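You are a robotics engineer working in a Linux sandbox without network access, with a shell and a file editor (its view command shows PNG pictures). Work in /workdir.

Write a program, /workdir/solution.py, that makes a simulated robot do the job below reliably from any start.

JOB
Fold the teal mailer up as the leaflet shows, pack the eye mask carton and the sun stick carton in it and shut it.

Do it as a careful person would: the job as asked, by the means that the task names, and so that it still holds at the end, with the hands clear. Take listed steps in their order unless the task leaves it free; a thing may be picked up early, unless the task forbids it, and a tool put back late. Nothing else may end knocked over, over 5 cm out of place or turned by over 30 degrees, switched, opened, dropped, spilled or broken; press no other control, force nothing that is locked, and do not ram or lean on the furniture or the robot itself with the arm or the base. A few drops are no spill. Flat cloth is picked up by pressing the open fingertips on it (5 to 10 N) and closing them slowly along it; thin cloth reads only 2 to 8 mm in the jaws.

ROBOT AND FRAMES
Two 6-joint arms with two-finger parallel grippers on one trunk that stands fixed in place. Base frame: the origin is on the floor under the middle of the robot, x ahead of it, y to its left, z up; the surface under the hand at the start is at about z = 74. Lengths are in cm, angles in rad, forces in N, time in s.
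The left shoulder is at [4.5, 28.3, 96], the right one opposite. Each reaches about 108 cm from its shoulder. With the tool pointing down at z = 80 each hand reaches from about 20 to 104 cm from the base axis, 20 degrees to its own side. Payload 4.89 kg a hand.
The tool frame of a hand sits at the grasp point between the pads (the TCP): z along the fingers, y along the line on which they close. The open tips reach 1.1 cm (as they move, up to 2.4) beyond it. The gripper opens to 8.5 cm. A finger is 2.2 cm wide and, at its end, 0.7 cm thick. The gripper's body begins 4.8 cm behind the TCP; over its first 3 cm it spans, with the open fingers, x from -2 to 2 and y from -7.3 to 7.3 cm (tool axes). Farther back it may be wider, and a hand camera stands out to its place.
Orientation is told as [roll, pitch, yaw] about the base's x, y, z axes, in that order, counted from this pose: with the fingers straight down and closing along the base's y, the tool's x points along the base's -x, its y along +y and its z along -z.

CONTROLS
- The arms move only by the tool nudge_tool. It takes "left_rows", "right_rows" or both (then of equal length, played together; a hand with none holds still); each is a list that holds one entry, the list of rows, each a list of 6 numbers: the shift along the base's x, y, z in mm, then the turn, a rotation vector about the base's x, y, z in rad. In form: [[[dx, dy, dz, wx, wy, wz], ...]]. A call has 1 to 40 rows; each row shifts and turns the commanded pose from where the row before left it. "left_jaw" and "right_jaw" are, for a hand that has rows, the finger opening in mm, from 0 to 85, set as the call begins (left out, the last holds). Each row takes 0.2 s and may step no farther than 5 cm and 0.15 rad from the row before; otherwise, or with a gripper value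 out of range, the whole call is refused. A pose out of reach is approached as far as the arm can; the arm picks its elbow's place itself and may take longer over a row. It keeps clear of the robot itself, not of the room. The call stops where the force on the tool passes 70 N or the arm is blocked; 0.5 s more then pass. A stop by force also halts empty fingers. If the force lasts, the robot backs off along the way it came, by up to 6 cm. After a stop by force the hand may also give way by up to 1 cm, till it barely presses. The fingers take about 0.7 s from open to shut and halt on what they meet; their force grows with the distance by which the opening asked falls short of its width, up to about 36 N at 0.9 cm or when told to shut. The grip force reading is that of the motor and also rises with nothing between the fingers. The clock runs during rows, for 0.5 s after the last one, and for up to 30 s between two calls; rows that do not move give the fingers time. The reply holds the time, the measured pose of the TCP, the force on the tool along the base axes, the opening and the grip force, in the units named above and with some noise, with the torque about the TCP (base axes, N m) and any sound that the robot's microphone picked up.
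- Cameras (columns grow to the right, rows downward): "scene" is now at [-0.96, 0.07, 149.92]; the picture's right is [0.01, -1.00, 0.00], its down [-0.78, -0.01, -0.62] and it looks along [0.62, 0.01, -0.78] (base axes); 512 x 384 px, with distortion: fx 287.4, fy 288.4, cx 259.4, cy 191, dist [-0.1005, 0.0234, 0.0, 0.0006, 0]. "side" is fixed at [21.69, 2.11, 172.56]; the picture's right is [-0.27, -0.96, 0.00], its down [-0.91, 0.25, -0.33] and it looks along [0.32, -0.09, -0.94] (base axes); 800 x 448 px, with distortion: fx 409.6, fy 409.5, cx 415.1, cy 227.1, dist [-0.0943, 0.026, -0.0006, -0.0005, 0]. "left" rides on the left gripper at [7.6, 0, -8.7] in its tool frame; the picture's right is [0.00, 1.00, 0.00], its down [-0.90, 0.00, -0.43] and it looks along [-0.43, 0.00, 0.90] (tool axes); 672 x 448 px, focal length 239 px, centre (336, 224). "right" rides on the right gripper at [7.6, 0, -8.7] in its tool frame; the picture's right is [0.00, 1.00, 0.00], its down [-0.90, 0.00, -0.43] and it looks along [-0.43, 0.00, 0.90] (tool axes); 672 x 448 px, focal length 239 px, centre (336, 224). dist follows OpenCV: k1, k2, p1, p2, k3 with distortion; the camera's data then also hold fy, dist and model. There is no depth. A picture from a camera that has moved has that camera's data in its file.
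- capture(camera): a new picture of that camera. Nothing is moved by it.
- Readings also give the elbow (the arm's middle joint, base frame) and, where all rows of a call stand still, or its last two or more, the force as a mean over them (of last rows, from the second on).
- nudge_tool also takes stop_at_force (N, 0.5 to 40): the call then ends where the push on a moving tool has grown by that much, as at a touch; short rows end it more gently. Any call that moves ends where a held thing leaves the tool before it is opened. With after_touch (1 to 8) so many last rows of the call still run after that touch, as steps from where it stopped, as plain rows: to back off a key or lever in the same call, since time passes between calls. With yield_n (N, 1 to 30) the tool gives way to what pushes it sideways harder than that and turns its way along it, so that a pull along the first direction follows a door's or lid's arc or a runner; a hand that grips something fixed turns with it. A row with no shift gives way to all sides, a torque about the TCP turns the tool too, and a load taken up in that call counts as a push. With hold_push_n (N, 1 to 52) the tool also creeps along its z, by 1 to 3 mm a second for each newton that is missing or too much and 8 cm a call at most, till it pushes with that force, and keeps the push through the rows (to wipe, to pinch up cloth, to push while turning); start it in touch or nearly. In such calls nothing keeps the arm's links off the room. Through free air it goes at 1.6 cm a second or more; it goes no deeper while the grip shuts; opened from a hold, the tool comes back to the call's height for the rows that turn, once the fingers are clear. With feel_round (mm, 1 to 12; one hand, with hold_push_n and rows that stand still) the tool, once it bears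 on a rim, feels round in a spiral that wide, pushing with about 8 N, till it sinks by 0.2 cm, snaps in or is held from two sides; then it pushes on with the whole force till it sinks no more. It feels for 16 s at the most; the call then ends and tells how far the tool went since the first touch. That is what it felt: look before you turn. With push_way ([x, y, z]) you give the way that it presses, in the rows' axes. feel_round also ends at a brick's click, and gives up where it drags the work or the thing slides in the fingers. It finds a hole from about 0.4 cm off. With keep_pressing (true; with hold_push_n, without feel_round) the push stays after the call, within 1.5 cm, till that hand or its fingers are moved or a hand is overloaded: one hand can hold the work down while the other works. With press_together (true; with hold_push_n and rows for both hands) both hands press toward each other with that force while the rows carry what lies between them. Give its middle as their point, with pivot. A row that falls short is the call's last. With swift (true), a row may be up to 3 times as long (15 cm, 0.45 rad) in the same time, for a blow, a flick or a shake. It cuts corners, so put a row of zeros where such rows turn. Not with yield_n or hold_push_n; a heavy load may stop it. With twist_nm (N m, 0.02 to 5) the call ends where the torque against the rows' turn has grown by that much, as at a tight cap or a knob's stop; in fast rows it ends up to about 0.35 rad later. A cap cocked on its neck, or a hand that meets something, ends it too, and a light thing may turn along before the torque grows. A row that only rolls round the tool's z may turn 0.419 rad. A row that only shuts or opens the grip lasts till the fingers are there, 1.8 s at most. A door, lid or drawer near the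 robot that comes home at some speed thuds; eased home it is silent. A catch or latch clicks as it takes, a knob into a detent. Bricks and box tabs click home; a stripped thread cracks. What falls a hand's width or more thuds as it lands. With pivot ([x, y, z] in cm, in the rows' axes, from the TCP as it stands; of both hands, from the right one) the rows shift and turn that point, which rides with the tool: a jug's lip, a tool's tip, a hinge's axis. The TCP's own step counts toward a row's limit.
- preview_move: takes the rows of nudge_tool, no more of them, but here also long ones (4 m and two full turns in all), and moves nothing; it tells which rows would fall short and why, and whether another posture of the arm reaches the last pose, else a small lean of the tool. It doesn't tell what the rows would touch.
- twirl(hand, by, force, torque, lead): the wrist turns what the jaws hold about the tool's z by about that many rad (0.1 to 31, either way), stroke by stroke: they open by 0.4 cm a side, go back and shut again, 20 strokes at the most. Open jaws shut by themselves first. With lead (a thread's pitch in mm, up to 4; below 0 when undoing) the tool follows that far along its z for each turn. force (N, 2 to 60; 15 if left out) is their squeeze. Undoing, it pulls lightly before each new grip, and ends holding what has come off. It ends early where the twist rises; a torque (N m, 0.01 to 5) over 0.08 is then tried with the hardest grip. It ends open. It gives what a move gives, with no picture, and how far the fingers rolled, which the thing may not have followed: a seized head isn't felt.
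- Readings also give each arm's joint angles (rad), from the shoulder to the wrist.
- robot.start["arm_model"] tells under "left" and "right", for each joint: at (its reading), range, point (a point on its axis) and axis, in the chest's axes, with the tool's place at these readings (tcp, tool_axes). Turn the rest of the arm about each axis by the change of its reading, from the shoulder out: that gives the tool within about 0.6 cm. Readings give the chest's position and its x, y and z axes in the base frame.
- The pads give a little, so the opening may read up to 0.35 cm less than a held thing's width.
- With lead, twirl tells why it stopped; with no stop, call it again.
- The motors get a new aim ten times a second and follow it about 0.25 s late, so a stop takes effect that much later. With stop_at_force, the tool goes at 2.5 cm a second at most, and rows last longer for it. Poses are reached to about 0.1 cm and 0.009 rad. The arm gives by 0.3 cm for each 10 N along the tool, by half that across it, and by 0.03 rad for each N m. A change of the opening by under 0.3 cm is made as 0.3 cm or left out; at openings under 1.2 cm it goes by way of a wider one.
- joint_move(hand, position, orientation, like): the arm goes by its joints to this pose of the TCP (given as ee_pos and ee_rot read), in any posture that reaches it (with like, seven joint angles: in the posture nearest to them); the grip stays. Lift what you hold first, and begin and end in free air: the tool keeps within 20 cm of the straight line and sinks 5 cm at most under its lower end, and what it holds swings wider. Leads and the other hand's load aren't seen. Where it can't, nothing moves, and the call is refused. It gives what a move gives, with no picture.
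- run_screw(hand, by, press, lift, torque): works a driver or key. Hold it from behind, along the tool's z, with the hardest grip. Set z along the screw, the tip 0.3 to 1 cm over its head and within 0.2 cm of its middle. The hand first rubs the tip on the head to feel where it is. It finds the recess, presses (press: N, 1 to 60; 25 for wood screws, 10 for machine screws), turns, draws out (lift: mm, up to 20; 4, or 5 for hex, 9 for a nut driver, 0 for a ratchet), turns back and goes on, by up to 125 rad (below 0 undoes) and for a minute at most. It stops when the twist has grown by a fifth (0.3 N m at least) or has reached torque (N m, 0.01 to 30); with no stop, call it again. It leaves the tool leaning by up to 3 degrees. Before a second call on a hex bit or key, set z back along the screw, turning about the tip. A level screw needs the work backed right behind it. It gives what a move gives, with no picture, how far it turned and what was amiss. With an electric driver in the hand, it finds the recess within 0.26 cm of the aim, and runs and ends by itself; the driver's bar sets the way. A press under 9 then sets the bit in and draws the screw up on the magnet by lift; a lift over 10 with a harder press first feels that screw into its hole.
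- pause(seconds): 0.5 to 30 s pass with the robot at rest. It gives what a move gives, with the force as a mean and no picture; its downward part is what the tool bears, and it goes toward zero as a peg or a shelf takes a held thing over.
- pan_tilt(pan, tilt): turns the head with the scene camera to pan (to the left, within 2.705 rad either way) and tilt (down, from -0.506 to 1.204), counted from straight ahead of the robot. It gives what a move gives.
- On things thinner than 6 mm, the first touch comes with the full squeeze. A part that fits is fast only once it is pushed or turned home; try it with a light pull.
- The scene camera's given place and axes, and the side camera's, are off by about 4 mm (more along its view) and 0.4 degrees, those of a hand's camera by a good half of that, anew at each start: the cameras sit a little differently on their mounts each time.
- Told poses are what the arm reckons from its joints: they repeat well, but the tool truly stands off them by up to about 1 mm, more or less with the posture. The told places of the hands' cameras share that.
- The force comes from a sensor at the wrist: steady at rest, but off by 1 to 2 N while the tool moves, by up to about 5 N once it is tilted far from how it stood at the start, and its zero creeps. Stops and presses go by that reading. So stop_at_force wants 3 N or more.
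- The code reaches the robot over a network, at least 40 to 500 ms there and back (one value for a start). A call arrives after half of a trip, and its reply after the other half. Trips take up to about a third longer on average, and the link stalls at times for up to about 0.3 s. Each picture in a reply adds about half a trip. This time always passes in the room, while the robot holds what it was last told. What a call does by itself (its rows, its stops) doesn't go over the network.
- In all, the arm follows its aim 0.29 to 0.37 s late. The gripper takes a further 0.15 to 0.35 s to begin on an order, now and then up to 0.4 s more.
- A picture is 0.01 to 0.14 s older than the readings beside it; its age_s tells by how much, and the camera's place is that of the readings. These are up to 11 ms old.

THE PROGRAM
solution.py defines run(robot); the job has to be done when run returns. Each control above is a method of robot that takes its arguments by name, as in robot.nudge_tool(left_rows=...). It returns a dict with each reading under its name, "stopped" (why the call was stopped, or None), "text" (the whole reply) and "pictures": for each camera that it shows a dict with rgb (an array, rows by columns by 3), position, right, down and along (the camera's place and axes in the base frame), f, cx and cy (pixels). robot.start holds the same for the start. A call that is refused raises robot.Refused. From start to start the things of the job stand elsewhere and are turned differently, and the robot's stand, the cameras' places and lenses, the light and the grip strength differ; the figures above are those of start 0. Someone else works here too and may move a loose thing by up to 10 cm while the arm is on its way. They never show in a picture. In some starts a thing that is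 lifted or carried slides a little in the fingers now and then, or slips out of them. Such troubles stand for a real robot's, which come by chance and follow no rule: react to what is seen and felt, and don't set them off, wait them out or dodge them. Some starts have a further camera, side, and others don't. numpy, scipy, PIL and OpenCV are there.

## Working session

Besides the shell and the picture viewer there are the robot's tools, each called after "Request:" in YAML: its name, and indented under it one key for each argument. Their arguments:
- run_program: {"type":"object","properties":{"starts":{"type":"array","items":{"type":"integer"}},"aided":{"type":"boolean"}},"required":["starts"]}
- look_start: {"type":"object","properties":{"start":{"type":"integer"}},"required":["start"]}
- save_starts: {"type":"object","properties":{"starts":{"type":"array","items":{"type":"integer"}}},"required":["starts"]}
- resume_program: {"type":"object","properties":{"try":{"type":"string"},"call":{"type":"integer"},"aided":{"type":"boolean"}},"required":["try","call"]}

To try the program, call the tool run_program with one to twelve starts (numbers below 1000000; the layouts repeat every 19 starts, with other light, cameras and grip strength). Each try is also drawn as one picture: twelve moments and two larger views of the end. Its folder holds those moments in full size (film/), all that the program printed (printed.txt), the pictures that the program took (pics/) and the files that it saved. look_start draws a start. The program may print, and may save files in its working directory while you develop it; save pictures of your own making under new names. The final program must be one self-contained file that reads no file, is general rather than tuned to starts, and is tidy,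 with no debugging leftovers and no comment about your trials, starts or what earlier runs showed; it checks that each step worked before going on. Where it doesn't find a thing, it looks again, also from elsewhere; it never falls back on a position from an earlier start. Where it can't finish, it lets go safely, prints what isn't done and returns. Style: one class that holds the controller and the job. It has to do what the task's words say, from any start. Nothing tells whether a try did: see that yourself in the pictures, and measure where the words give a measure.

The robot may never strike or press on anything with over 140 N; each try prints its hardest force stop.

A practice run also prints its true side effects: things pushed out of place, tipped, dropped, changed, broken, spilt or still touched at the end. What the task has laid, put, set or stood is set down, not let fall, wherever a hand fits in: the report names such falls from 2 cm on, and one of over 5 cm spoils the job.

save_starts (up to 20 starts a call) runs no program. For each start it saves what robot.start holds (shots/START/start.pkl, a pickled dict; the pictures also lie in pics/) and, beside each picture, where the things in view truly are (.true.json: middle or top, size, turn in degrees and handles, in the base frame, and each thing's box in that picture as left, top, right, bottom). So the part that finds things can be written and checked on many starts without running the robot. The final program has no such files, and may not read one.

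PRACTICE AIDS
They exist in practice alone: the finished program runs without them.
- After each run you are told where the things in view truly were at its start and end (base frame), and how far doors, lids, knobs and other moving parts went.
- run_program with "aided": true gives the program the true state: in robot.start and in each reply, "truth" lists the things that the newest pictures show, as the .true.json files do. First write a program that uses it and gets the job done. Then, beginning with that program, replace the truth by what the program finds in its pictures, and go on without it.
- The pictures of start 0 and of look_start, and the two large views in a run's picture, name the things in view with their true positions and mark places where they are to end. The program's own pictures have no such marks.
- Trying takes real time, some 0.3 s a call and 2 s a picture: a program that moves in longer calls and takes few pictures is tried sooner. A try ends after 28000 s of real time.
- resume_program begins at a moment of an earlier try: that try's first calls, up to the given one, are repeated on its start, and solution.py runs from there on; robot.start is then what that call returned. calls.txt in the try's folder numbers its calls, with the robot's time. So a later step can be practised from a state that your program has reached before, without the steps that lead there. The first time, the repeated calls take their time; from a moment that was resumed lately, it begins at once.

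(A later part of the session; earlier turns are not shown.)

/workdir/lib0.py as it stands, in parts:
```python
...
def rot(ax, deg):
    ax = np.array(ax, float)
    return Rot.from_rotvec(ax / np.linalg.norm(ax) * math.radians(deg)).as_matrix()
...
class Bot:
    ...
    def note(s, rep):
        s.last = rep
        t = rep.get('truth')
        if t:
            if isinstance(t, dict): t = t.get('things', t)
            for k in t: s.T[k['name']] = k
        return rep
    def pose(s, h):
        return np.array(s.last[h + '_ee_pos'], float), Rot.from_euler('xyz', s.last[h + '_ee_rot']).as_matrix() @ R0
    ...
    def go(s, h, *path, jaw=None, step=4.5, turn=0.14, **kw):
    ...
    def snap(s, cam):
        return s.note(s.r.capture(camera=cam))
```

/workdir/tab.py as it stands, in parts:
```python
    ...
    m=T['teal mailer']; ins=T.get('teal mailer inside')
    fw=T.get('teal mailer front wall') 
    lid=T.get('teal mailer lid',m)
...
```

Request:
run_program:
  starts: [14]
  aided: true

```text
start 14: the program ran to its end; ended at 29 s after 22 calls; force stops 0; side effects: none; picture: runs/002_start14/film.png
truly, at the start (base frame, cm): teal mailer middle [59.4, 0.8, 74.1], turned -94.0 degrees; eye mask carton middle [55.9, 38.1, 74.9], turned 100.0 degrees; teal mailer inside top [59.8, 0.7, 74.3], turned -94.0 degrees; sun stick carton middle [51.2, -26.7, 74.9], turned -87.0 degrees; pink rugby ball middle [77.5, 42.0, 79.6], turned 93.0 degrees; teal mailer right inner wall middle [57.9, -18.0, 74.1], turned to -0.0 degrees (shut 90.0, open 0.0); teal mailer right wall top middle [58.2, -14.8, 74.1], turned to -0.0 degrees (shut 90.0, open 0.0); teal mailer right outer wall middle [58.4, -11.5, 74.1], turned to -0.0 degrees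 (shut 90.0, open 0.0); teal mailer right back ear middle [66.2, -10.9, 74.1], turned to 0.0 degrees (shut 90.0, open 0.0); teal mailer left inner wall middle [60.8, 19.5, 74.1], turned to -0.0 degrees (shut 90.0, open 0.0); teal mailer right front ear middle [50.8, -9.7, 74.1], turned to -0.0 degrees (shut 90.0, open 0.0); teal mailer right lid wing middle [74.1, -10.7, 74.1], turned to 0.0 degrees (shut 90.0, open 0.0); teal mailer left wall top middle [60.5, 16.3, 74.1], turned to -0.0 degrees (shut 90.0, open 0.0); teal mailer left back ear middle [67.9, 11.3, 74.1], turned to 0.0 degrees (shut 90.0, open 0.0); teal mailer left outer wall middle [60.3, 13.0, 74.1], turned to -0.0 degrees (shut 90.0, open 0.0); teal mailer left lid wing middle [75.6, 9.9, 74.1], turned to 0.0 degrees (shut 90.0, open 0.0)
truly, at the end (base frame, cm): teal mailer middle [59.4, 0.8, 74.1], turned -94.0 degrees; eye mask carton middle [55.9, 38.1, 74.9], turned 100.0 degrees; teal mailer inside top [59.8, 0.7, 74.3], turned -94.0 degrees; sun stick carton middle [51.2, -26.7, 74.9], turned -87.0 degrees; teal mailer right outer wall middle [58.4, -11.5, 74.1], turned to -0.0 degrees (shut 90.0, open 0.0); teal mailer right back ear middle [66.2, -10.9, 74.1], turned to 0.0 degrees (shut 90.0, open 0.0); teal mailer right wall top middle [58.2, -14.8, 74.1], turned to -0.0 degrees (shut 90.0, open 0.0); teal mailer right inner wall middle [57.9, -18.0, 74.1], turned to -0.0 degrees (shut 90.0, open 0.0); teal mailer right front ear middle [50.8, -9.7, 74.1], turned to -0.0 degrees (shut 90.0, open 0.0); teal mailer left outer wall middle [60.3, 13.0, 74.1], turned to -0.0 degrees (shut 90.0, open 0.0); teal mailer right lid wing middle [74.1, -10.7, 74.1], turned to 0.0 degrees (shut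 90.0, open 0.0); teal mailer left back ear middle [67.9, 11.3, 74.1], turned to 0.0 degrees (shut 90.0, open 0.0); teal mailer back wall middle [67.2, 0.2, 74.1], turned to -0.0 degrees (shut 90.0, open 0.0); teal mailer left wall top middle [60.5, 16.3, 74.1], turned to -0.0 degrees (shut 90.0, open 0.0); teal mailer left front ear middle [52.5, 12.4, 74.1], turned to -0.0 degrees (shut 90.0, open 0.0); teal mailer left inner wall middle [60.8, 19.5, 74.1], turned to -0.0 degrees (shut 90.0, open 0.0)
truly, parts that move: teal mailer right inner wall turns from 90 (shut) to 0 (open) degrees: -0 at the start, -0 to -0 on the way, -0 at the end; teal mailer right wall top turns from 90 (shut) to 0 (open) degrees: -0 at the start, -0 to -0 on the way, -0 at the end; teal mailer right outer wall turns from 90 (shut) to 0 (open) degrees: -0 at the start, -0 to -0 on the way, -0 at the end; teal mailer right back ear turns from 90 (shut) to 0 (open) degrees: 0 at the start, 0 to 0 on the way, 0 at the end; teal mailer left inner wall turns from 90 (shut) to 0 (open) degrees: -0 at the start, -0 to -0 on the way, -0 at the end; teal mailer right front ear turns from 90 (shut) to 0 (open) degrees: -0 at the start, -0 to -0 on the way, -0 at the end; teal mailer right lid wing turns from 90 (shut) to 0 (open) degrees: 0 at the start, 0 to 0 on the way, 0 at the end; teal mailer left wall top turns from 90 (shut) to 0 (open) degrees: -0 at the start, -0 to -0 on the way, -0 at the end
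/workdir/runs/002_start14 True
<class 'list'>
clock: 1.2
left_ee_pos: [70.41, 35.31, 102.98]
left_ee_rot: [0.002, -0.002, 0.0]
left_force: [0.4, 0.3, -0.1]
left_wrist_torque: [-0.06, 0.05, 0.01]
left_width: 8.51
left_grip_force: 0.1
left_joint angles: [-0.105, 0.363, 0.0, 1.429, 1.792, 1.573, -0.105]
left_elbow: [21.1, 42.9, 135.7]
right_ee_pos: [61.99, -30.01, 105.06]
right_ee_rot: [0.002, 0.002, -0.001]
right_force: [-0.3, 0.4, -0.3]
right_wrist_torque: [-0.09, -0.07, -0.02]
right_width: 8.51
right_grip_force: 0.1
right_joint angles: [-0.026, 0.176, 0.0, 1.616, 1.789, 1.569, -0.024]
right_elbow: [13.5, -41.5, 137.79]
right joints allow a turn about the tool's z of: [2.967, -2.967]
chest position: [0.01, -0.0, 96.0]
chest axes: [[1.0, 0.0, 0.0], [0.0, 1.0, 0.0], [0.0, 0.0, 1.0]]
head pan, tilt: [0.005, 0.922] [] 1.9511573314666748
clock: 14.7
left_ee_pos: [79.97, 2.94, 96.07]
left_ee_rot: [0.005, -0.789, -0.002]
left_force: [2.0, -3.0, 1.6]
left_wrist_torque: [0.28, 0.32, 0.37]
left_width: 8.51
left_grip_force: 0.1
left_joint angles: [0.408, 0.712, 0.0, 1.449, 2.906, 1.859, 0.293]
left_elbow: [31.2, 30.3, 128.18]
right_ee_pos: [62.0, -29.99, 105.06]
right_ee_rot: [-0.002, 0.0, -0.002]
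right_force: [0.2, 0.8, -0.3]
right_wrist_torque: [-0.13, 0.02, -0.01]
right_width: 8.51
right_grip_force: 0.1
right_joint angles: [-0.024, 0.176, 0.0, 1.616, 1.791, 1.573, -0.023]
right_elbow: [13.5, -41.5, 137.79]
left joints allow a turn about the tool's z of: [3.316, -2.618]
chest position: [0.01, -0.0, 96.0]
chest axes: [[1.0, 0.0, 0.0], [0.0, 1.0, 0.0], [0.0, 0.0, 1.0]]
head pan, tilt: [0.005, 0.922]
clock: 28.4
left_ee_pos: [61.99, 7.95, 100.1]
left_ee_rot: [-0.002, -0.002, -1.568]
left_force: [-0.3, 0.4, 0.5]
left_mean force: [-0.5, 0.27, 0.45]
left_wrist_torque: [-0.06, -0.06, 0.01]
left_width: 8.51
left_grip_force: 0.1
left_joint angles: [0.34, 0.398, 0.0, 1.454, 1.852, 1.569, -1.229]
left_elbow: [21.29, 35.9, 135.2]
right_ee_pos: [61.99, -11.95, 98.03]
right_ee_rot: [0.002, -1.218, 1.569]
right_force: [0.2, -0.5, 2.0]
right_mean force: [0.17, -0.51, 2.09]
right_wrist_torque: [-0.23, 0.06, -0.03]
right_width: 8.51
right_grip_force: 0.1
right_joint angles: [-0.11, 0.387, 0.0, 1.911, 2.007, 0.368, -1.881]
right_elbow: [21.99, -43.09, 135.3]
left joints allow a turn about the tool's z of: [1.745, -4.189]
chest position: [0.01, -0.0, 96.0]
chest axes: [[1.0, 0.0, 0.0], [0.0, 1.0, 0.0], [0.0, 0.0, 1.0]]
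head pan, tilt: [0.005, 0.922]
```

```bash
cd /workdir; ls runs/002_start14 runs/002_start14/*/; cat runs/002_start14/calls.txt | cut -c1-150| head -30; cat > mont.py <<'E'
import sys,glob,math
from PIL import Image, ImageDraw
out=sys.argv[1]; cols=int(sys.argv[2]); scale=float(sys.argv[3]); fs=sys.argv[4:]
ims=[Image.open(f).convert('RGB') for f in fs]
w=int(max(m.width for m in ims)*scale); h=int(max(m.height for m in ims)*scale)
W=Image.new('RGB',(w*cols,h*math.ceil(len(ims)/cols)))
for i,(m,f) in enumerate(zip(ims,fs)):
    m=m.resize((int(m.width*scale),int(m.height*scale)),Image.LANCZOS); ImageDraw.Draw(m).text((3,3),f.split('/')[-1],fill=(255,255,0)); W.paste(m,((i%cols)*w,(i//cols)*h))
W.save(out)
E
```

```text
runs/002_start14:
calls.txt
film
film.png
pics
printed.txt
solution.py

runs/002_start14/film/:
00_0s.png
01_6s.png
02_6s.png
03_13s.png
04_13s.png
05_21s.png
06_21s.png
07_27s.png
08_27s.png
09_29s.png
10_29s.png
11_29s.png

runs/002_start14/pics/:
000_left.json
000_left.png
000_right.json
000_right.png
000_scene.json
000_scene.png
000_side.json
000_side.png
003_left.json
003_left.png
006_left.json
006_left.png
008_left.json
008_left.png
010_left.json
010_left.png
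013_left.json
013_left.png
015_left.json
015_left.png
019_right.json
019_right.png
021_right.json
021_right.png
025_right.json
025_right.png
026_scene.json
026_scene.png
1 1.2 s nudge_tool
2 3.9 s nudge_tool
3 4.2 s capture
4 5.8 s nudge_tool
5 6.1 s capture
6 7.7 s nudge_tool
7 8.0 s capture
8 9.8 s nudge_tool
9 10.0 s capture
10 13.1 s nudge_tool
11 13.3 s capture
12 14.7 s nudge_tool
13 15.0 s capture
14 17.2 s nudge_tool
15 20.9 s nudge_tool
16 21.1 s capture
17 24.6 s nudge_tool
18 24.9 s capture
19 27.3 s nudge_tool
20 28.4 s nudge_tool
21 28.7 s capture
22 29.0 s capture
```

```bash
cd /workdir; P=runs/002_start14/pics; python3 mont.py v/a.png 2 1.2 $P/003_left.png $P/006_left.png $P/008_left.png $P/010_left.png;  python3 mont.py v/b.png 2 1.2 $P/013_left.png $P/015_left.png $P/019_right.png $P/021_right.png $P/025_right.png $P/026_scene.png
```

```text
(no output)
```

View /workdir/v/a.png

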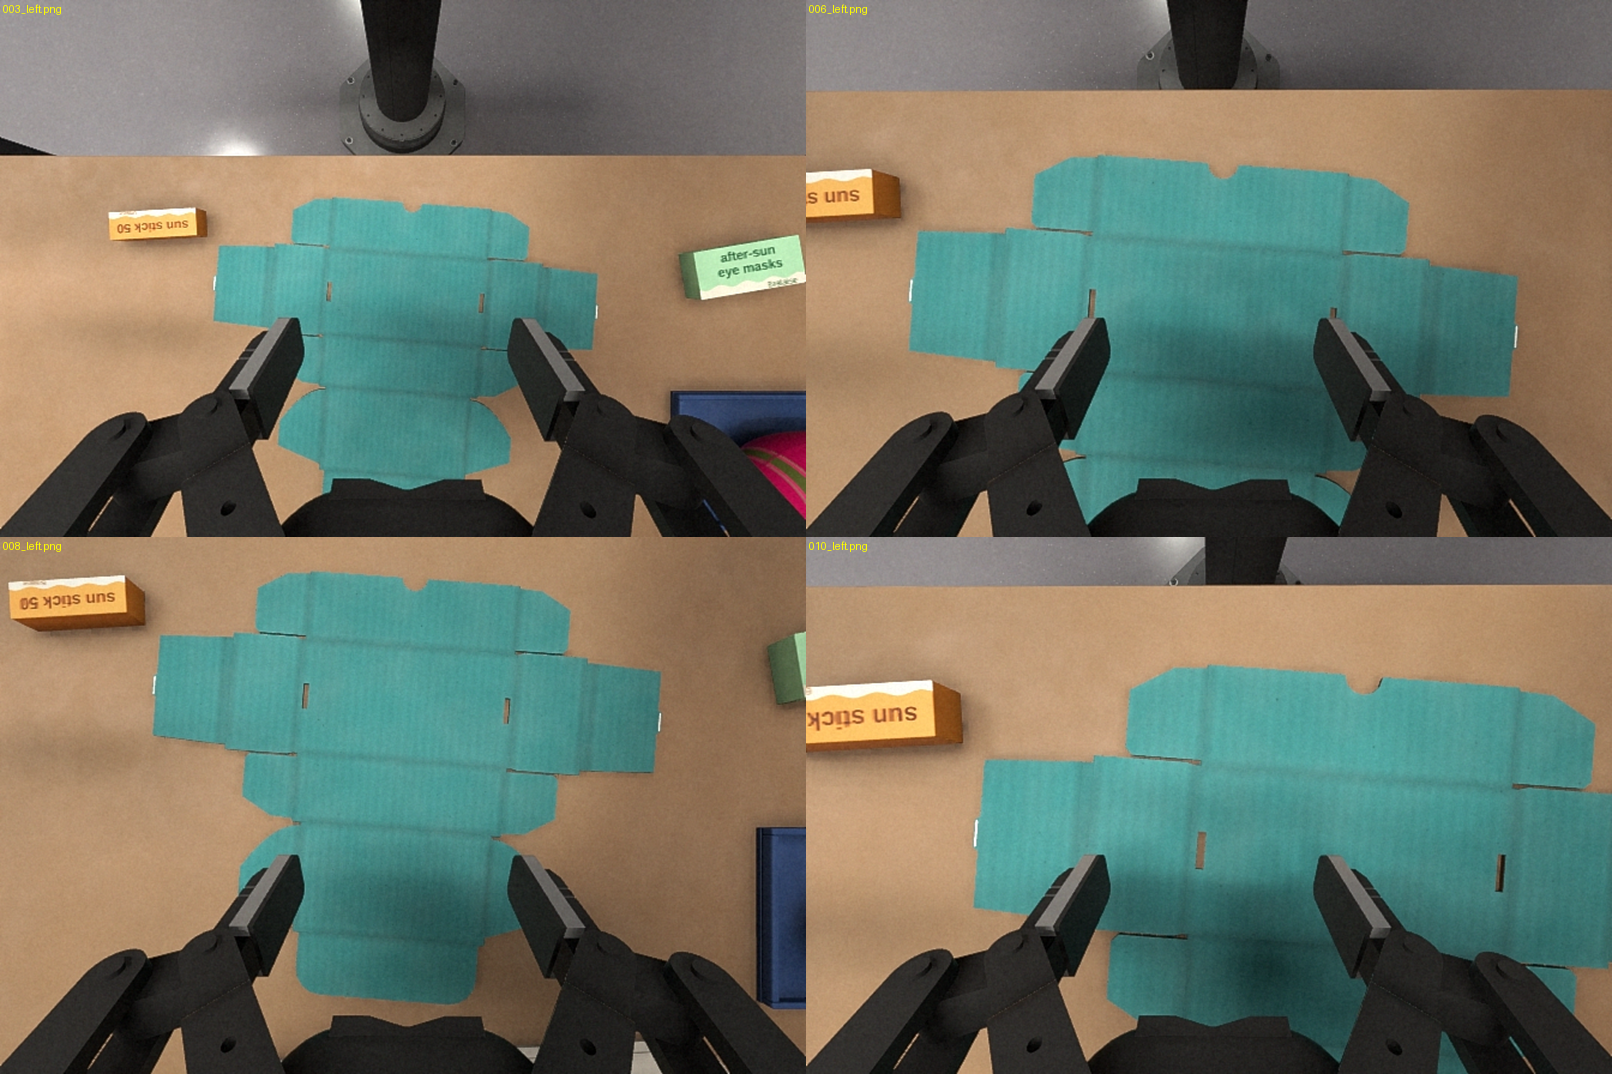

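View /workdir/v/b.png

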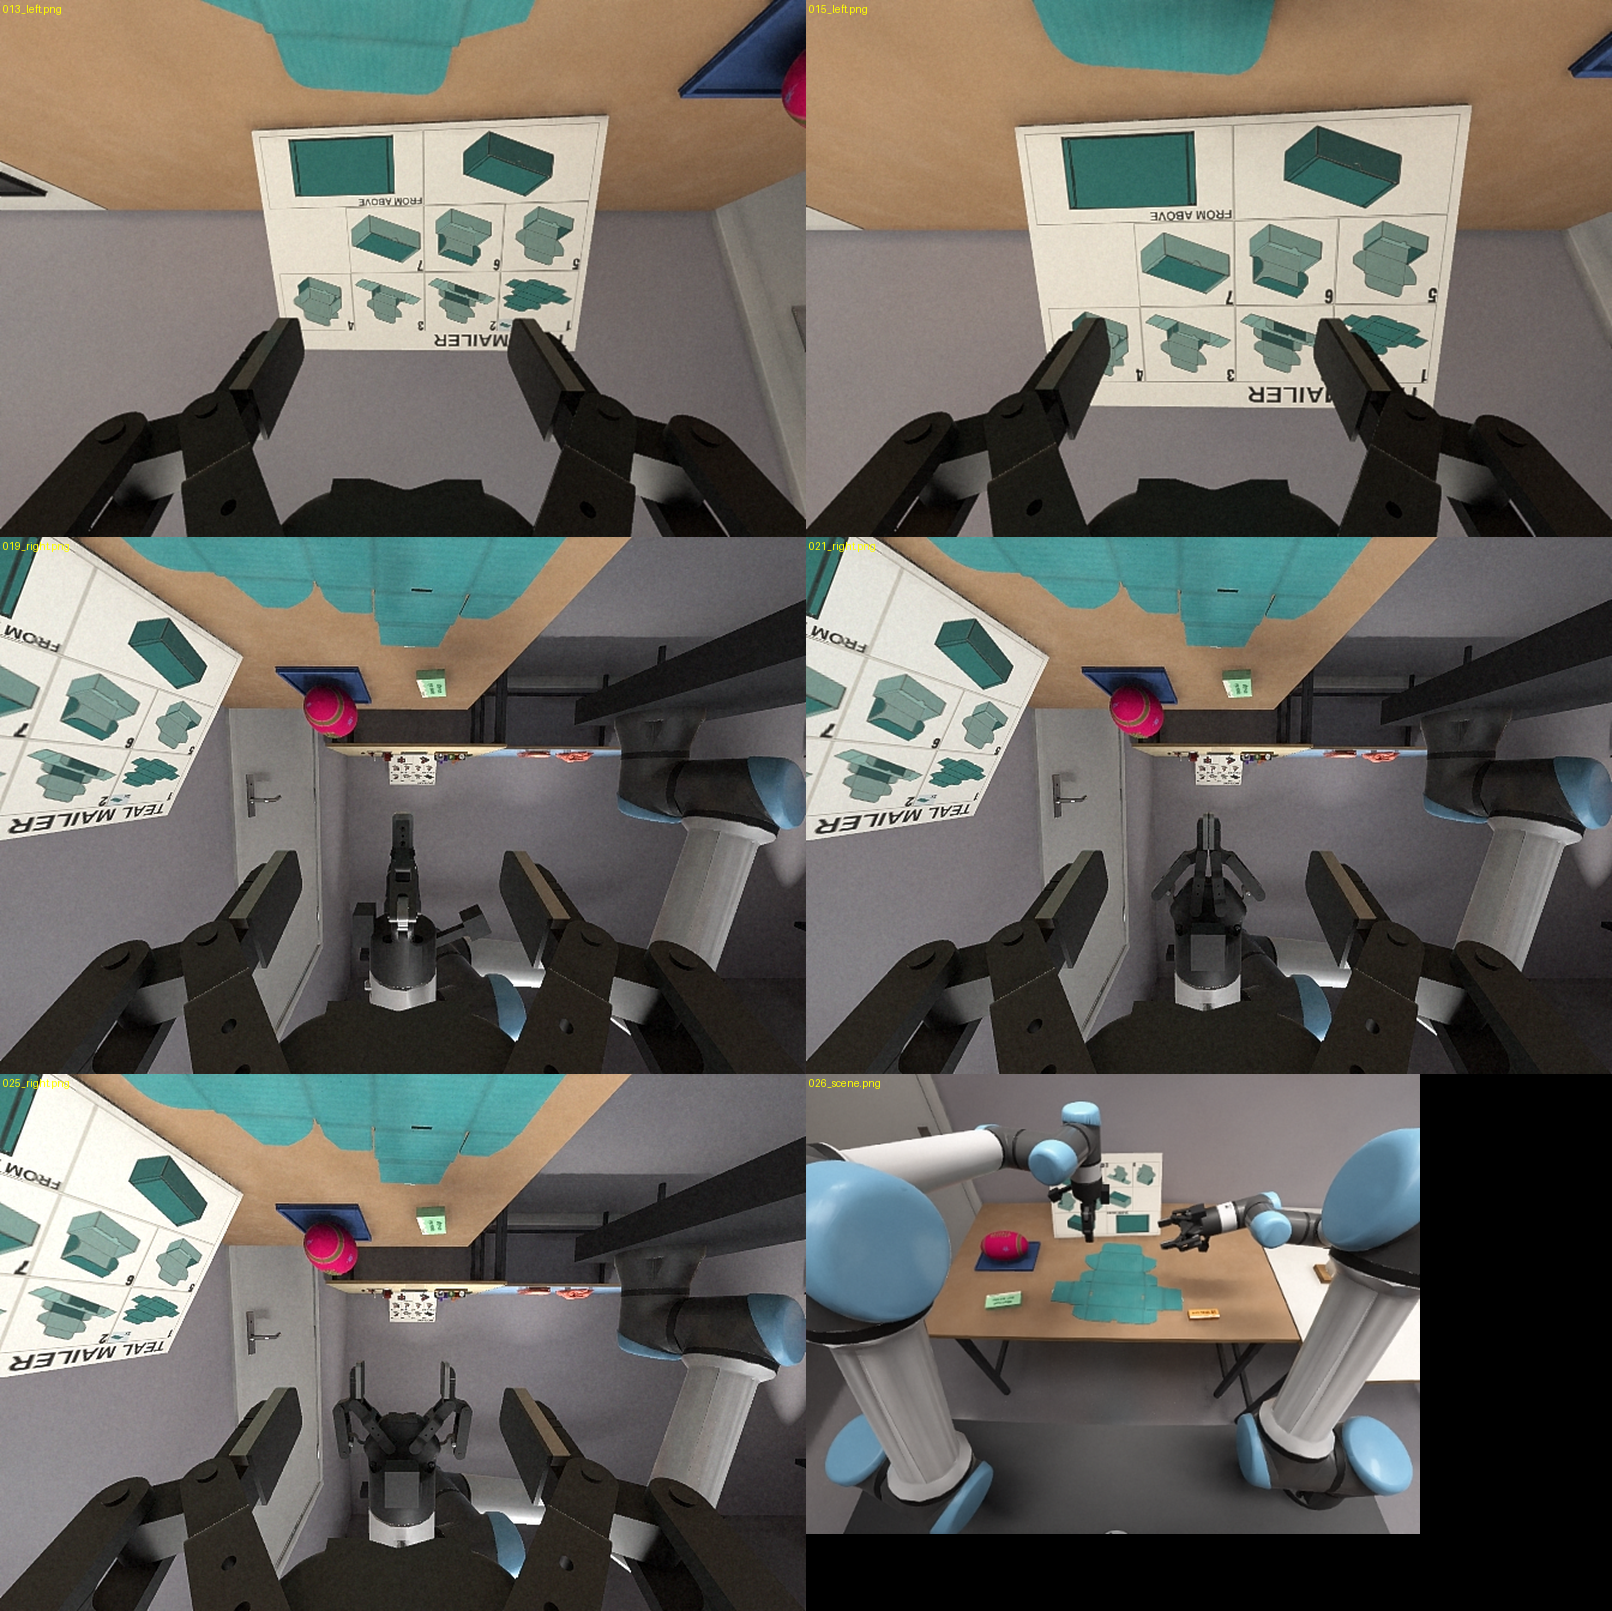

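```bash
cd /workdir; cat > vis.py <<'E'
import json,numpy as np,cv2
def load(p):
    c=json.load(open(p+'.json')); c['rgb']=cv2.imread(p+'.png')[:,:,::-1].copy(); return c
def proj(c,P):
    d=np.asarray(P,float)-np.array(c['position'])
    z=d@np.array(c['along']); x=d@np.array(c['right'])/z; y=d@np.array(c['down'])/z
    if 'dist' in c:
        k1,k2,p1,p2,k3=c['dist']; r=x*x+y*y; g=1+k1*r+k2*r*r+k3*r**3
        x,y=x*g+2*p1*x*y+p2*(r+2*x*x), y*g+p1*(r+2*y*y)+2*p2*x*y
    return np.stack([c['cx']+c['f']*x,c['cy']+c.get('fy',c['f'])*y],-1)
def ortho(c,o,yaw,xr,yr,s,z):
    a=np.radians(yaw); ex=np.array([np.cos(a),np.sin(a),0]); ey=np.array([-np.sin(a),np.cos(a),0])
    xs=np.arange(xr[0],xr[1],1/s); ys=np.arange(yr[1],yr[0],-1/s)
    P=np.array([o[0],o[1],z])+xs[None,:,None]*ex+ys[:,None,None]*ey
    uv=proj(c,P).astype(np.float32)
    return cv2.remap(c['rgb'],uv[...,0],uv[...,1],cv2.INTER_CUBIC)
E
python3 -c "
from vis import *
c=load('runs/002_start14/pics/008_left')
s=32
im=ortho(c,(59.4,0.8),-94.4,(-24,24),(-12,27),s,74.3).copy()
for x in range(-24,24,2):
    cv2.line(im,((x+24)*s,0),((x+24)*s,im.shape[0]),(255,255,255) if x%10==0 else (90,90,90),1); cv2.putText(im,str(x),((x+24)*s+2,12),0,.45,(255,255,0),1)
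for y in range(-12,27,2):
    cv2.line(im,(0,(27-y)*s),(im.shape[1],(27-y)*s),(255,255,255) if y%10==0 else (90,90,90),1); cv2.putText(im,str(y),(2,(27-y)*s-2),0,.45,(255,255,0),1)
cv2.imwrite('v/a.png',im[:,:,::-1])
m=cv2.imread('runs/002_start14/pics/015_left.png')[80:345,170:560][::-1,::-1]
cv2.imwrite('v/b.png',cv2.resize(m,None,fx=3.2,fy=3.2,interpolation=cv2.INTER_CUBIC))
"
```

```text
(no output)
```

View /workdir/v/a.png

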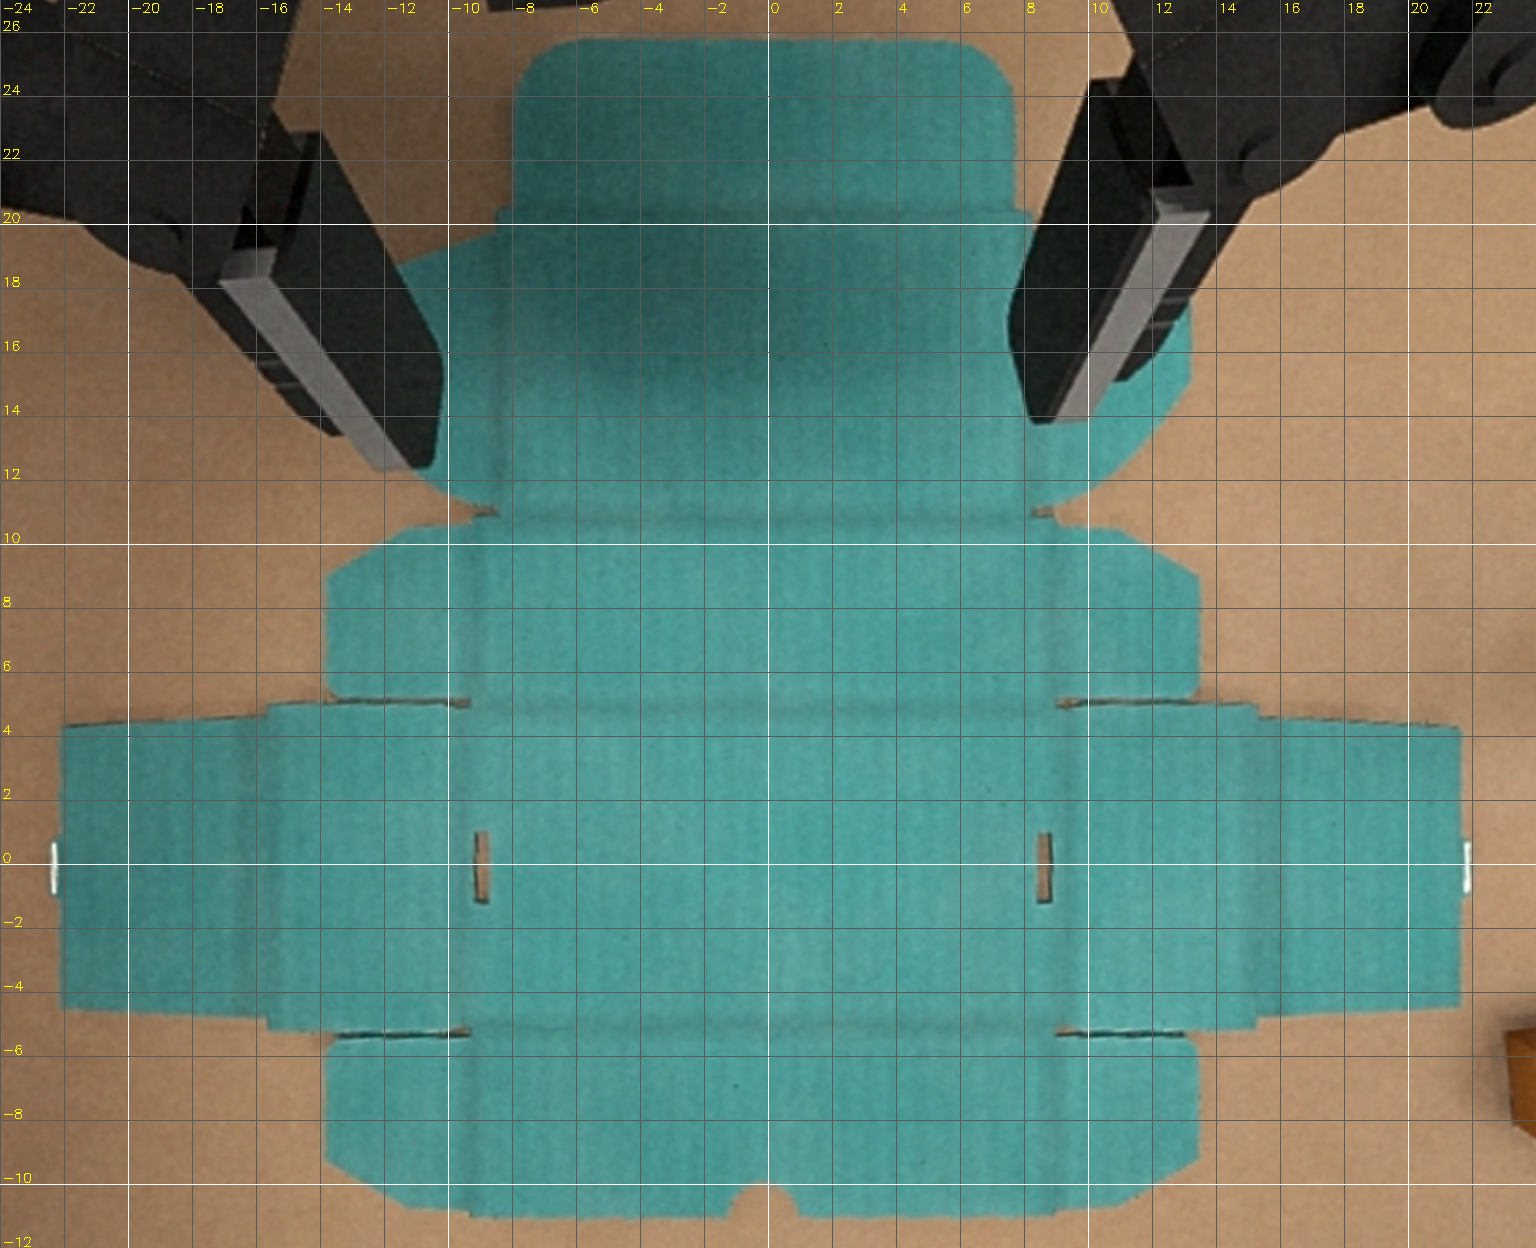

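View /workdir/v/b.png

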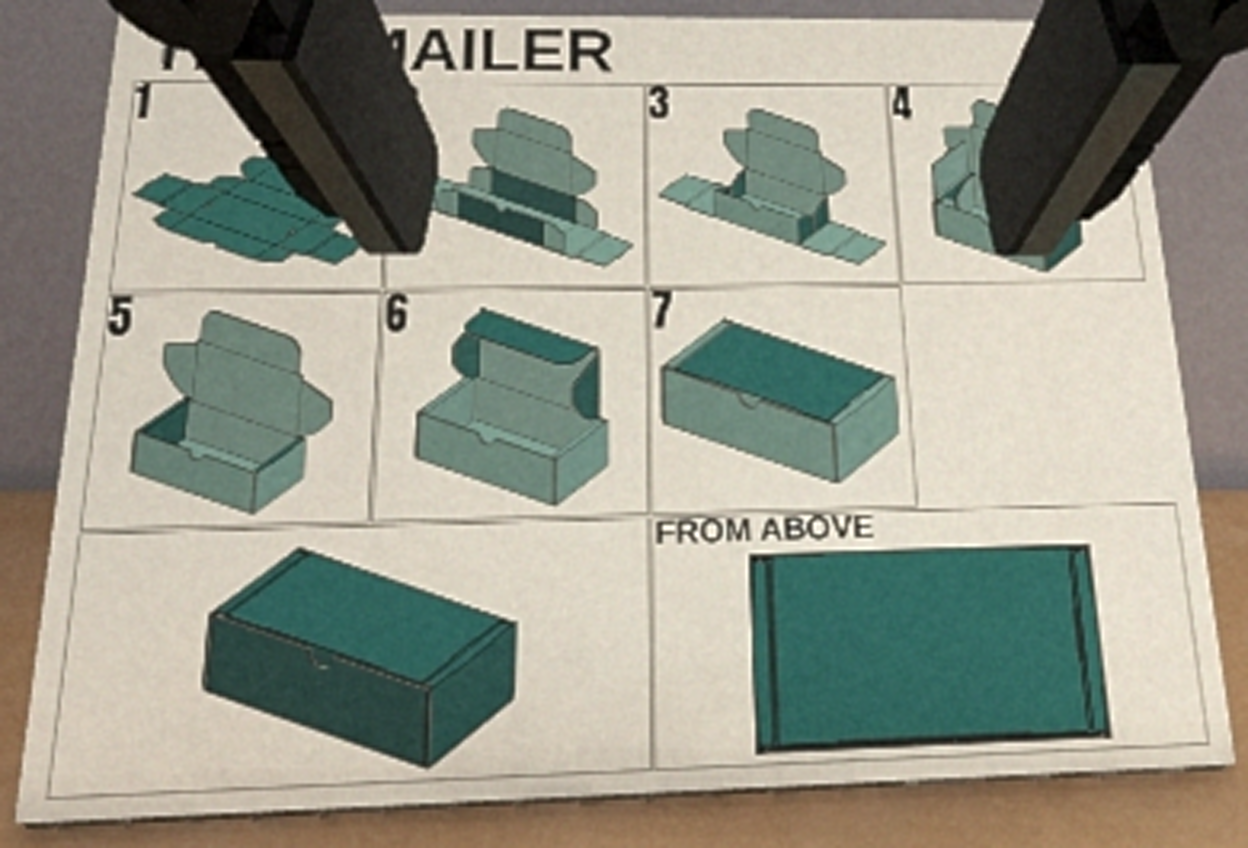

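```bash
cd /workdir; cat > lib1.py <<'E'
from lib0 import *
SHORT={'teal mailer '+a:b for a,b in [('front wall','F'),('back wall','B'),('lid','lid'),('tuck flap','tuck'),('right outer wall','Ro'),('right wall top','Rt'),('right inner wall','Ri'),('left outer wall','Lo'),('left wall top','Lt'),('left inner wall','Li'),('right front ear','RFe'),('left front ear','LFe'),('right back ear','RBe'),('left back ear','LBe'),('right lid wing','Rw'),('left lid wing','Lw')]}
def unit(v): v=np.array(v,float); return v/np.linalg.norm(v)
def tool(z,cam):
    z=unit(z); x=np.array(cam,float); x=unit(x-z*(x@z)); return np.stack([x,np.cross(z,x),z],1)
class M(Bot):
    def frame(s):
        if 'teal mailer' not in s.T: s.snap('scene')
        m=s.T['teal mailer']; s.o=np.array([*m['centre'][:2],74.0]); s.A=rot(Z,m['yaw']); print('frame',s.o,m['yaw'])
    def P(s,p,R,tip=(0,0,2.4)):
        return s.o+s.A@(np.array(p,float)-R@np.array(tip)), s.A@R
    def tip(s,h,tip=(0,0,2.4)):
        p,R=s.pose(h); return s.A.T@(p+R@np.array(tip)-s.o)
    def F(s,h):
        return s.A.T@np.array(s.last.get(h+'_mean force',s.last[h+'_force']))
    def rep(s,h,tag='',tip=(0,0,2.4)):
        extra=[l for l in s.last['text'].split('\n') if not l.startswith(('left_','right_','clock','chest','head','left joints','right joints'))]
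        print(tag,h,'t%.0f'%s.last['clock'],'tip',s.tip(h,tip),'F',s.F(h),'w',s.last[h+'_width'],extra or '')
    def ang(s,tag='',cams=('side',)):
        T={}
        for c in cams:
            r=s.snap(c)
            for k in r.get('truth',[]): T[k['name']]=k
        m=T.get('teal mailer',{})
        print('  >>',tag,'t%.0f'%s.last['clock'],m.get('centre'),m.get('yaw'),m.get('tilt'),' '.join('%s=%.0f'%(v,T[k]['now']) for k,v in SHORT.items() if k in T))
    def still(s,h,n=2,**kw):
        return s.note(s.r.nudge_tool(**{h+'_rows':[[[0]*6]*n]},**kw))
    def press(s,h,f,n=4,**kw):
        r=s.still(h,n,hold_push_n=f,**kw); s.cmd[h]=s.pose(h); return r
E
cat > solution.py <<'E'
import sys; sys.path.insert(0,'/workdir')
from lib1 import *
def run(robot):
    t0=time.time()
    b=M(robot); b.frame(); b.A=rot(Z,-94.4)
    RL=tool([.5,.2,-1],[-1,0,0]); 
    RV=tool(-Z,-Y)
    b.go('left',b.P([-16,-9,3],RV),jaw=0)
    b.go('left',b.P([-16,-9,.6],RV)); b.rep('left')
    for z in (.3,.2,.1,0,-.1,-.2,-.3):
        b.go('left',b.P([-16,-9,z],RV),b.P([-16,-9,z],RV),b.P([-16,-9,z],RV)); b.rep('left',z)
    b.go('left',b.P([-16,-9,2],RV),b.P([-5,0,2],RV),b.P([-5,0,1],RV))
    for z in (.4,.3,.2,.1,0,-.1):
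        b.go('left',b.P([-5,0,z],RV),b.P([-5,0,z],RV),b.P([-5,0,z],RV)); b.rep('left',z)
    RL=tool([.5,0,-1],-Y)
    b.go('left',b.P([-5,0,2],RV),b.P([-3,0,1.5],RL))
    b.press('left',20,keep_pressing=True,push_way=[0,0,-1]); b.rep('left','held'); print(b.last['text'])
    RR=tool(-Z,-Y)
    b.go('right',b.P([6,-12.5,10],RR),b.P([6,-12.5,.8],RR),jaw=0)
    b.go('right',b.P([6,-12.5,-.5],RR),stop_at_force=3,step=.2); b.rep('right','table')
    b.go('right',b.P([6,-12.5,.05],RR)); b.rep('right','up')
    b.go('right',b.P([6,-11.5,.05],RR),stop_at_force=3,step=.2); b.rep('right','edge')
    b.still('right',3); b.rep('right','edge'); b.rep('left')
    b.snap('right')
    p=b.tip('right')
    for k in range(1,6):
        b.go('right',b.P(p+[0,5.95*(1-math.cos(k*.05))+.03,k*.3],RR)); b.rep('right',k)
    b.ang('lift',('side','right'))
    print(time.time()-t0)
E
```

```text
(no output)
```

Request:
run_program:
  starts: [14]
  aided: true

```text
start 14: the program crashed; ended at 38 s after 24 calls; force stops 0; side effects: gift is still touched; picture: runs/003_start14/film.png
truly, at the start (base frame, cm): teal mailer middle [59.4, 0.8, 74.1], turned -94.0 degrees; eye mask carton middle [55.9, 38.1, 74.9], turned 100.0 degrees; teal mailer inside top [59.8, 0.7, 74.3], turned -94.0 degrees; sun stick carton middle [51.2, -26.7, 74.9], turned -87.0 degrees; pink rugby ball middle [77.5, 42.0, 79.6], turned 93.0 degrees; teal mailer right inner wall middle [57.9, -18.0, 74.1], turned to -0.0 degrees (shut 90.0, open 0.0); teal mailer right wall top middle [58.2, -14.8, 74.1], turned to -0.0 degrees (shut 90.0, open 0.0); teal mailer right outer wall middle [58.4, -11.5, 74.1], turned to -0.0 degrees (shut 90.0, open 0.0); teal mailer right back ear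 middle [66.2, -10.9, 74.1], turned to 0.0 degrees (shut 90.0, open 0.0); teal mailer left inner wall middle [60.8, 19.5, 74.1], turned to -0.0 degrees (shut 90.0, open 0.0); teal mailer right front ear middle [50.8, -9.7, 74.1], turned to -0.0 degrees (shut 90.0, open 0.0); teal mailer right lid wing middle [74.1, -10.7, 74.1], turned to 0.0 degrees (shut 90.0, open 0.0); teal mailer left wall top middle [60.5, 16.3, 74.1], turned to -0.0 degrees (shut 90.0, open 0.0); teal mailer left back ear middle [67.9, 11.3, 74.1], turned to 0.0 degrees (shut 90.0, open 0.0); teal mailer left outer wall middle [60.3, 13.0, 74.1], turned to -0.0 degrees (shut 90.0, open 0.0); teal mailer left lid wing middle [75.6, 9.9, 74.1], turned to 0.0 degrees (shut 90.0, open 0.0)
truly, at the end (base frame, cm): teal mailer middle [59.4, 0.8, 74.1], turned -94.0 degrees; eye mask carton middle [55.9, 38.1, 74.9], turned 100.0 degrees; teal mailer inside top [59.8, 0.7, 74.3], turned -94.0 degrees; sun stick carton middle [51.2, -26.7, 74.9], turned -87.0 degrees; teal mailer right front ear middle [50.9, -9.7, 74.2], turned to 0.0 degrees (shut 90.0, open 0.0); teal mailer front wall middle [51.6, 1.4, 74.1], turned to 0.0 degrees (shut 90.0, open 0.0); teal mailer left outer wall middle [60.3, 13.0, 74.1], turned to 0.0 degrees (shut 90.0, open 0.0); teal mailer back wall middle [67.2, 0.2, 74.1], turned to 0.0 degrees (shut 90.0, open 0.0); teal mailer left back ear middle [67.9, 11.3, 74.1], turned to 0.0 degrees (shut 90.0, open 0.0); teal mailer left front ear middle [52.5, 12.4, 74.2], turned to 0.0 degrees (shut 90.0, open 0.0); teal mailer left wall top middle [60.6, 16.3, 74.2], turned to -0.0 degrees (shut 90.0, open 0.0); teal mailer right outer wall middle [58.4, -11.5, 74.1],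 turned to 0.0 degrees (shut 90.0, open 0.0); teal mailer left inner wall middle [60.8, 19.5, 74.2], turned to -0.0 degrees (shut 90.0, open 0.0); teal mailer right wall top middle [58.2, -14.8, 74.1], turned to -0.0 degrees (shut 90.0, open 0.0); teal mailer lid middle [74.9, -0.4, 74.2], turned to -0.0 degrees (shut 90.0, open 0.0); teal mailer left lid wing middle [75.6, 9.9, 74.2], turned to 0.0 degrees (shut 90.0, open 0.0)
truly, parts that move: teal mailer right inner wall turns from 90 (shut) to 0 (open) degrees: -0 at the start, -0 to -0 on the way, -0 at the end; teal mailer right wall top turns from 90 (shut) to 0 (open) degrees: -0 at the start, -0 to -0 on the way, -0 at the end; teal mailer right outer wall turns from 90 (shut) to 0 (open) degrees: -0 at the start, -0 to -0 on the way, 0 at the end; teal mailer right back ear turns from 90 (shut) to 0 (open) degrees: 0 at the start, 0 to 0 on the way, 0 at the end; teal mailer left inner wall turns from 90 (shut) to 0 (open) degrees: -0 at the start, -0 to -0 on the way, -0 at the end; teal mailer right front ear turns from 90 (shut) to 0 (open) degrees: -0 at the start, -0 to -0 on the way, 0 at the end; teal mailer right lid wing turns from 90 (shut) to 0 (open) degrees: 0 at the start, 0 to 0 on the way, 0 at the end; teal mailer left wall top turns from 90 (shut) to 0 (open) degrees: -0 at the start, -0 to -0 on the way, -0 at the end
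6.5]
left_ee_rot: [-0.47, -0.003, -0.079]
left_force: [-1.3, 0.6, 11.6]
left_mean force: [0.1, 0.29, 5.62]
left_still pressing with: 20
left_wrist_torque: [0.09, 0.23, -0.12]
left_width: 0.0
left_grip_force: 25.9
left_joint angles: [0.225, 0.67, 0.0, 1.855, 2.602, 1.108, 0.166]
left_elbow: [31.61, 35.4, 129.31]
right_ee_pos: [59.63, -23.34, 104.44]
right_ee_rot: [-0.002, 0.0, -0.002]
right_force: [0.1, 0.5, -0.6]
right_mean force: [-0.11, 0.5, -0.36]
right_wrist_torque: [-0.07, 0.0, -0.01]
right_width: 8.51
right_grip_force: 0.0
right_joint angles: [0.096, 0.168, 0.0, 1.641, 1.808, 1.571, 0.098]
right_elbow: [13.0, -40.59, 137.89]
left joints allow a turn about the tool's z of: [3.142, -2.793]
chest position: [-0.01, -0.0, 96.0]
chest axes: [[1.0, 0.0, 0.0003], [0.0, 1.0, 0.0], [-0.0003, 0.0, 1.0]]
head pan, tilt: [0.005, 0.922]
stopped stopped in row 7 (right hand): the force on the tool changed by as much as was asked; the commanded pose now lies on the row's line, as far along as the tool got
table right t34 tip [  6.05 -12.56   0.03] F [-0.41  0.07  0.2 ] w 0.0 ["stopped in row 7 (right hand): the force on the tool changed by as much as was asked; the commanded pose now lies on the row's line, as far along as the tool got"]
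up right t35 tip [  6.04 -12.48   0.06] F [0.28 0.22 0.2 ] w 0.0 
stopped stopped in row 4 (right hand): the force on the tool changed by as much as was asked; the commanded pose now lies on the row's line, as far along as the tool got
edge right t36 tip [  5.95 -12.28   0.04] F [0.39 0.13 0.1 ] w 0.0 ["stopped in row 4 (right hand): the force on the tool changed by as much as was asked; the commanded pose now lies on the row's line, as far along as the tool got"]
edge right t38 tip [  5.94 -12.28   0.05] F [0.01 0.16 0.3 ] w 0.0 
 left t38 tip [-2.94  0.04  0.33] F [-0.87 -2.9  19.17] w 0.0 
Traceback (most recent call last):
  File "solution.py", line 25, in run
    p=b.tip('right')
  File "/workdir/lib1.py", line 13, in tip
    p,R=s.pose(h); return s.A.T@(p+R@np.array(tip)-s.o)
        ~~~~~~^^^
  File "/workdir/lib0.py", line 25, in pose
    return np.array(s.last[h + '_ee_pos'], float), Rot.from_euler('xyz', s.last[h + '_ee_rot']).as_matrix() @ R0
                    ~~~~~~^^^^^^^^^^^^^^^
KeyError: 'right_ee_pos'
```

```bash
cd /workdir; head -22 runs/003_start14/printed.txt; sed -i 's/        s.last = rep$/        if "left_ee_pos" in rep: s.last = rep/' lib0.py; sed -i "s/b.snap('right')$/pass/" solution.py
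```

```text
frame [59.4  0.8 74. ] -94.0
 left t4 tip [-15.92  -8.94   0.59] F [0.56 0.54 0.2 ] w 0.0 
0.3 left t5 tip [-15.9   -8.96   0.26] F [-0.07 -0.16  1.15] w 0.0 
0.2 left t6 tip [-15.93  -8.97   0.19] F [-0.37 -0.52  0.71] w 0.0 
0.1 left t8 tip [-15.93  -8.97   0.09] F [-0.33 -0.56  0.72] w 0.0 
0 left t10 tip [-15.91  -8.97   0.01] F [-0.21 -0.53  1.27] w 0.0 
-0.1 left t11 tip [-15.91  -8.97   0.01] F [-0.37 -0.86  3.37] w 0.0 
-0.2 left t13 tip [-15.91  -8.97   0.01] F [-0.58 -1.56  5.98] w 0.0 
-0.3 left t14 tip [-15.92  -8.97   0.01] F [-0.78 -2.24  8.64] w 0.0 
0.4 left t18 tip [-4.97 -0.01  0.37] F [ 0.08 -0.39  0.88] w 0.0 
0.3 left t19 tip [-4.93  0.    0.31] F [-0.43 -0.71  1.64] w 0.0 
0.2 left t21 tip [-4.93  0.    0.3 ] F [-0.6  -1.    3.26] w 0.0 
0.1 left t22 tip [-4.93  0.    0.3 ] F [-0.88 -1.63  5.5 ] w 0.0 
0 left t24 tip [-4.93  0.    0.29] F [-1.14 -2.3   7.8 ] w 0.0 
-0.1 left t25 tip [-4.93  0.    0.29] F [-1.43 -3.02 10.11] w 0.0 
held left t29 tip [-2.95  0.01  0.36] F [-0.3   0.08  5.62] w 0.0 
clock: 28.8
left_ee_pos: [59.72, 4.82, 76.5]
left_ee_rot: [-0.47, -0.003, -0.079]
left_force: [-1.3, 0.6, 11.6]
left_mean force: [0.1, 0.29, 5.62]
left_still pressing with: 20
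```

Request:
resume_program:
  try: "runs/003_start14"
  call: 0
  aided: true

```text
refused: call: 1 to 24 in that try
```

```bash
cd /workdir; tail -8 runs/003_start14/calls.txt; cat > solution.py <<'E'
import sys; sys.path.insert(0,'/workdir')
from lib1 import *
def run(robot):
    t0=time.time()
    b=M(robot); b.o=np.array([59.4,.8,74]); b.A=rot(Z,-94.4)
    RR=tool(-Z,-Y)
    b.go('right',b.P([6,-12.3,.12],RR)); b.rep('right','up')
    for y in (-12.1,-12.0,-11.9,-11.8,-11.7):
        b.go('right',*[b.P([6,y,.12],RR)]*3); b.rep('right',y)
    b.rep('left')
    p=b.tip('right')
    for k in range(1,7):
        b.go('right',*[b.P([6,-11.7+5.95*(1-math.cos(k*.05)),.12+k*.3],RR)]*3); b.rep('right',k)
    b.ang('lift',('side','right'))
    print(time.time()-t0)
E
```

```text
17 27.1 s nudge_tool
18 28.8 s nudge_tool
19 31.7 s nudge_tool
20 33.8 s nudge_tool
21 34.9 s nudge_tool
22 36.4 s nudge_tool
23 37.9 s nudge_tool
24 38.1 s capture
```

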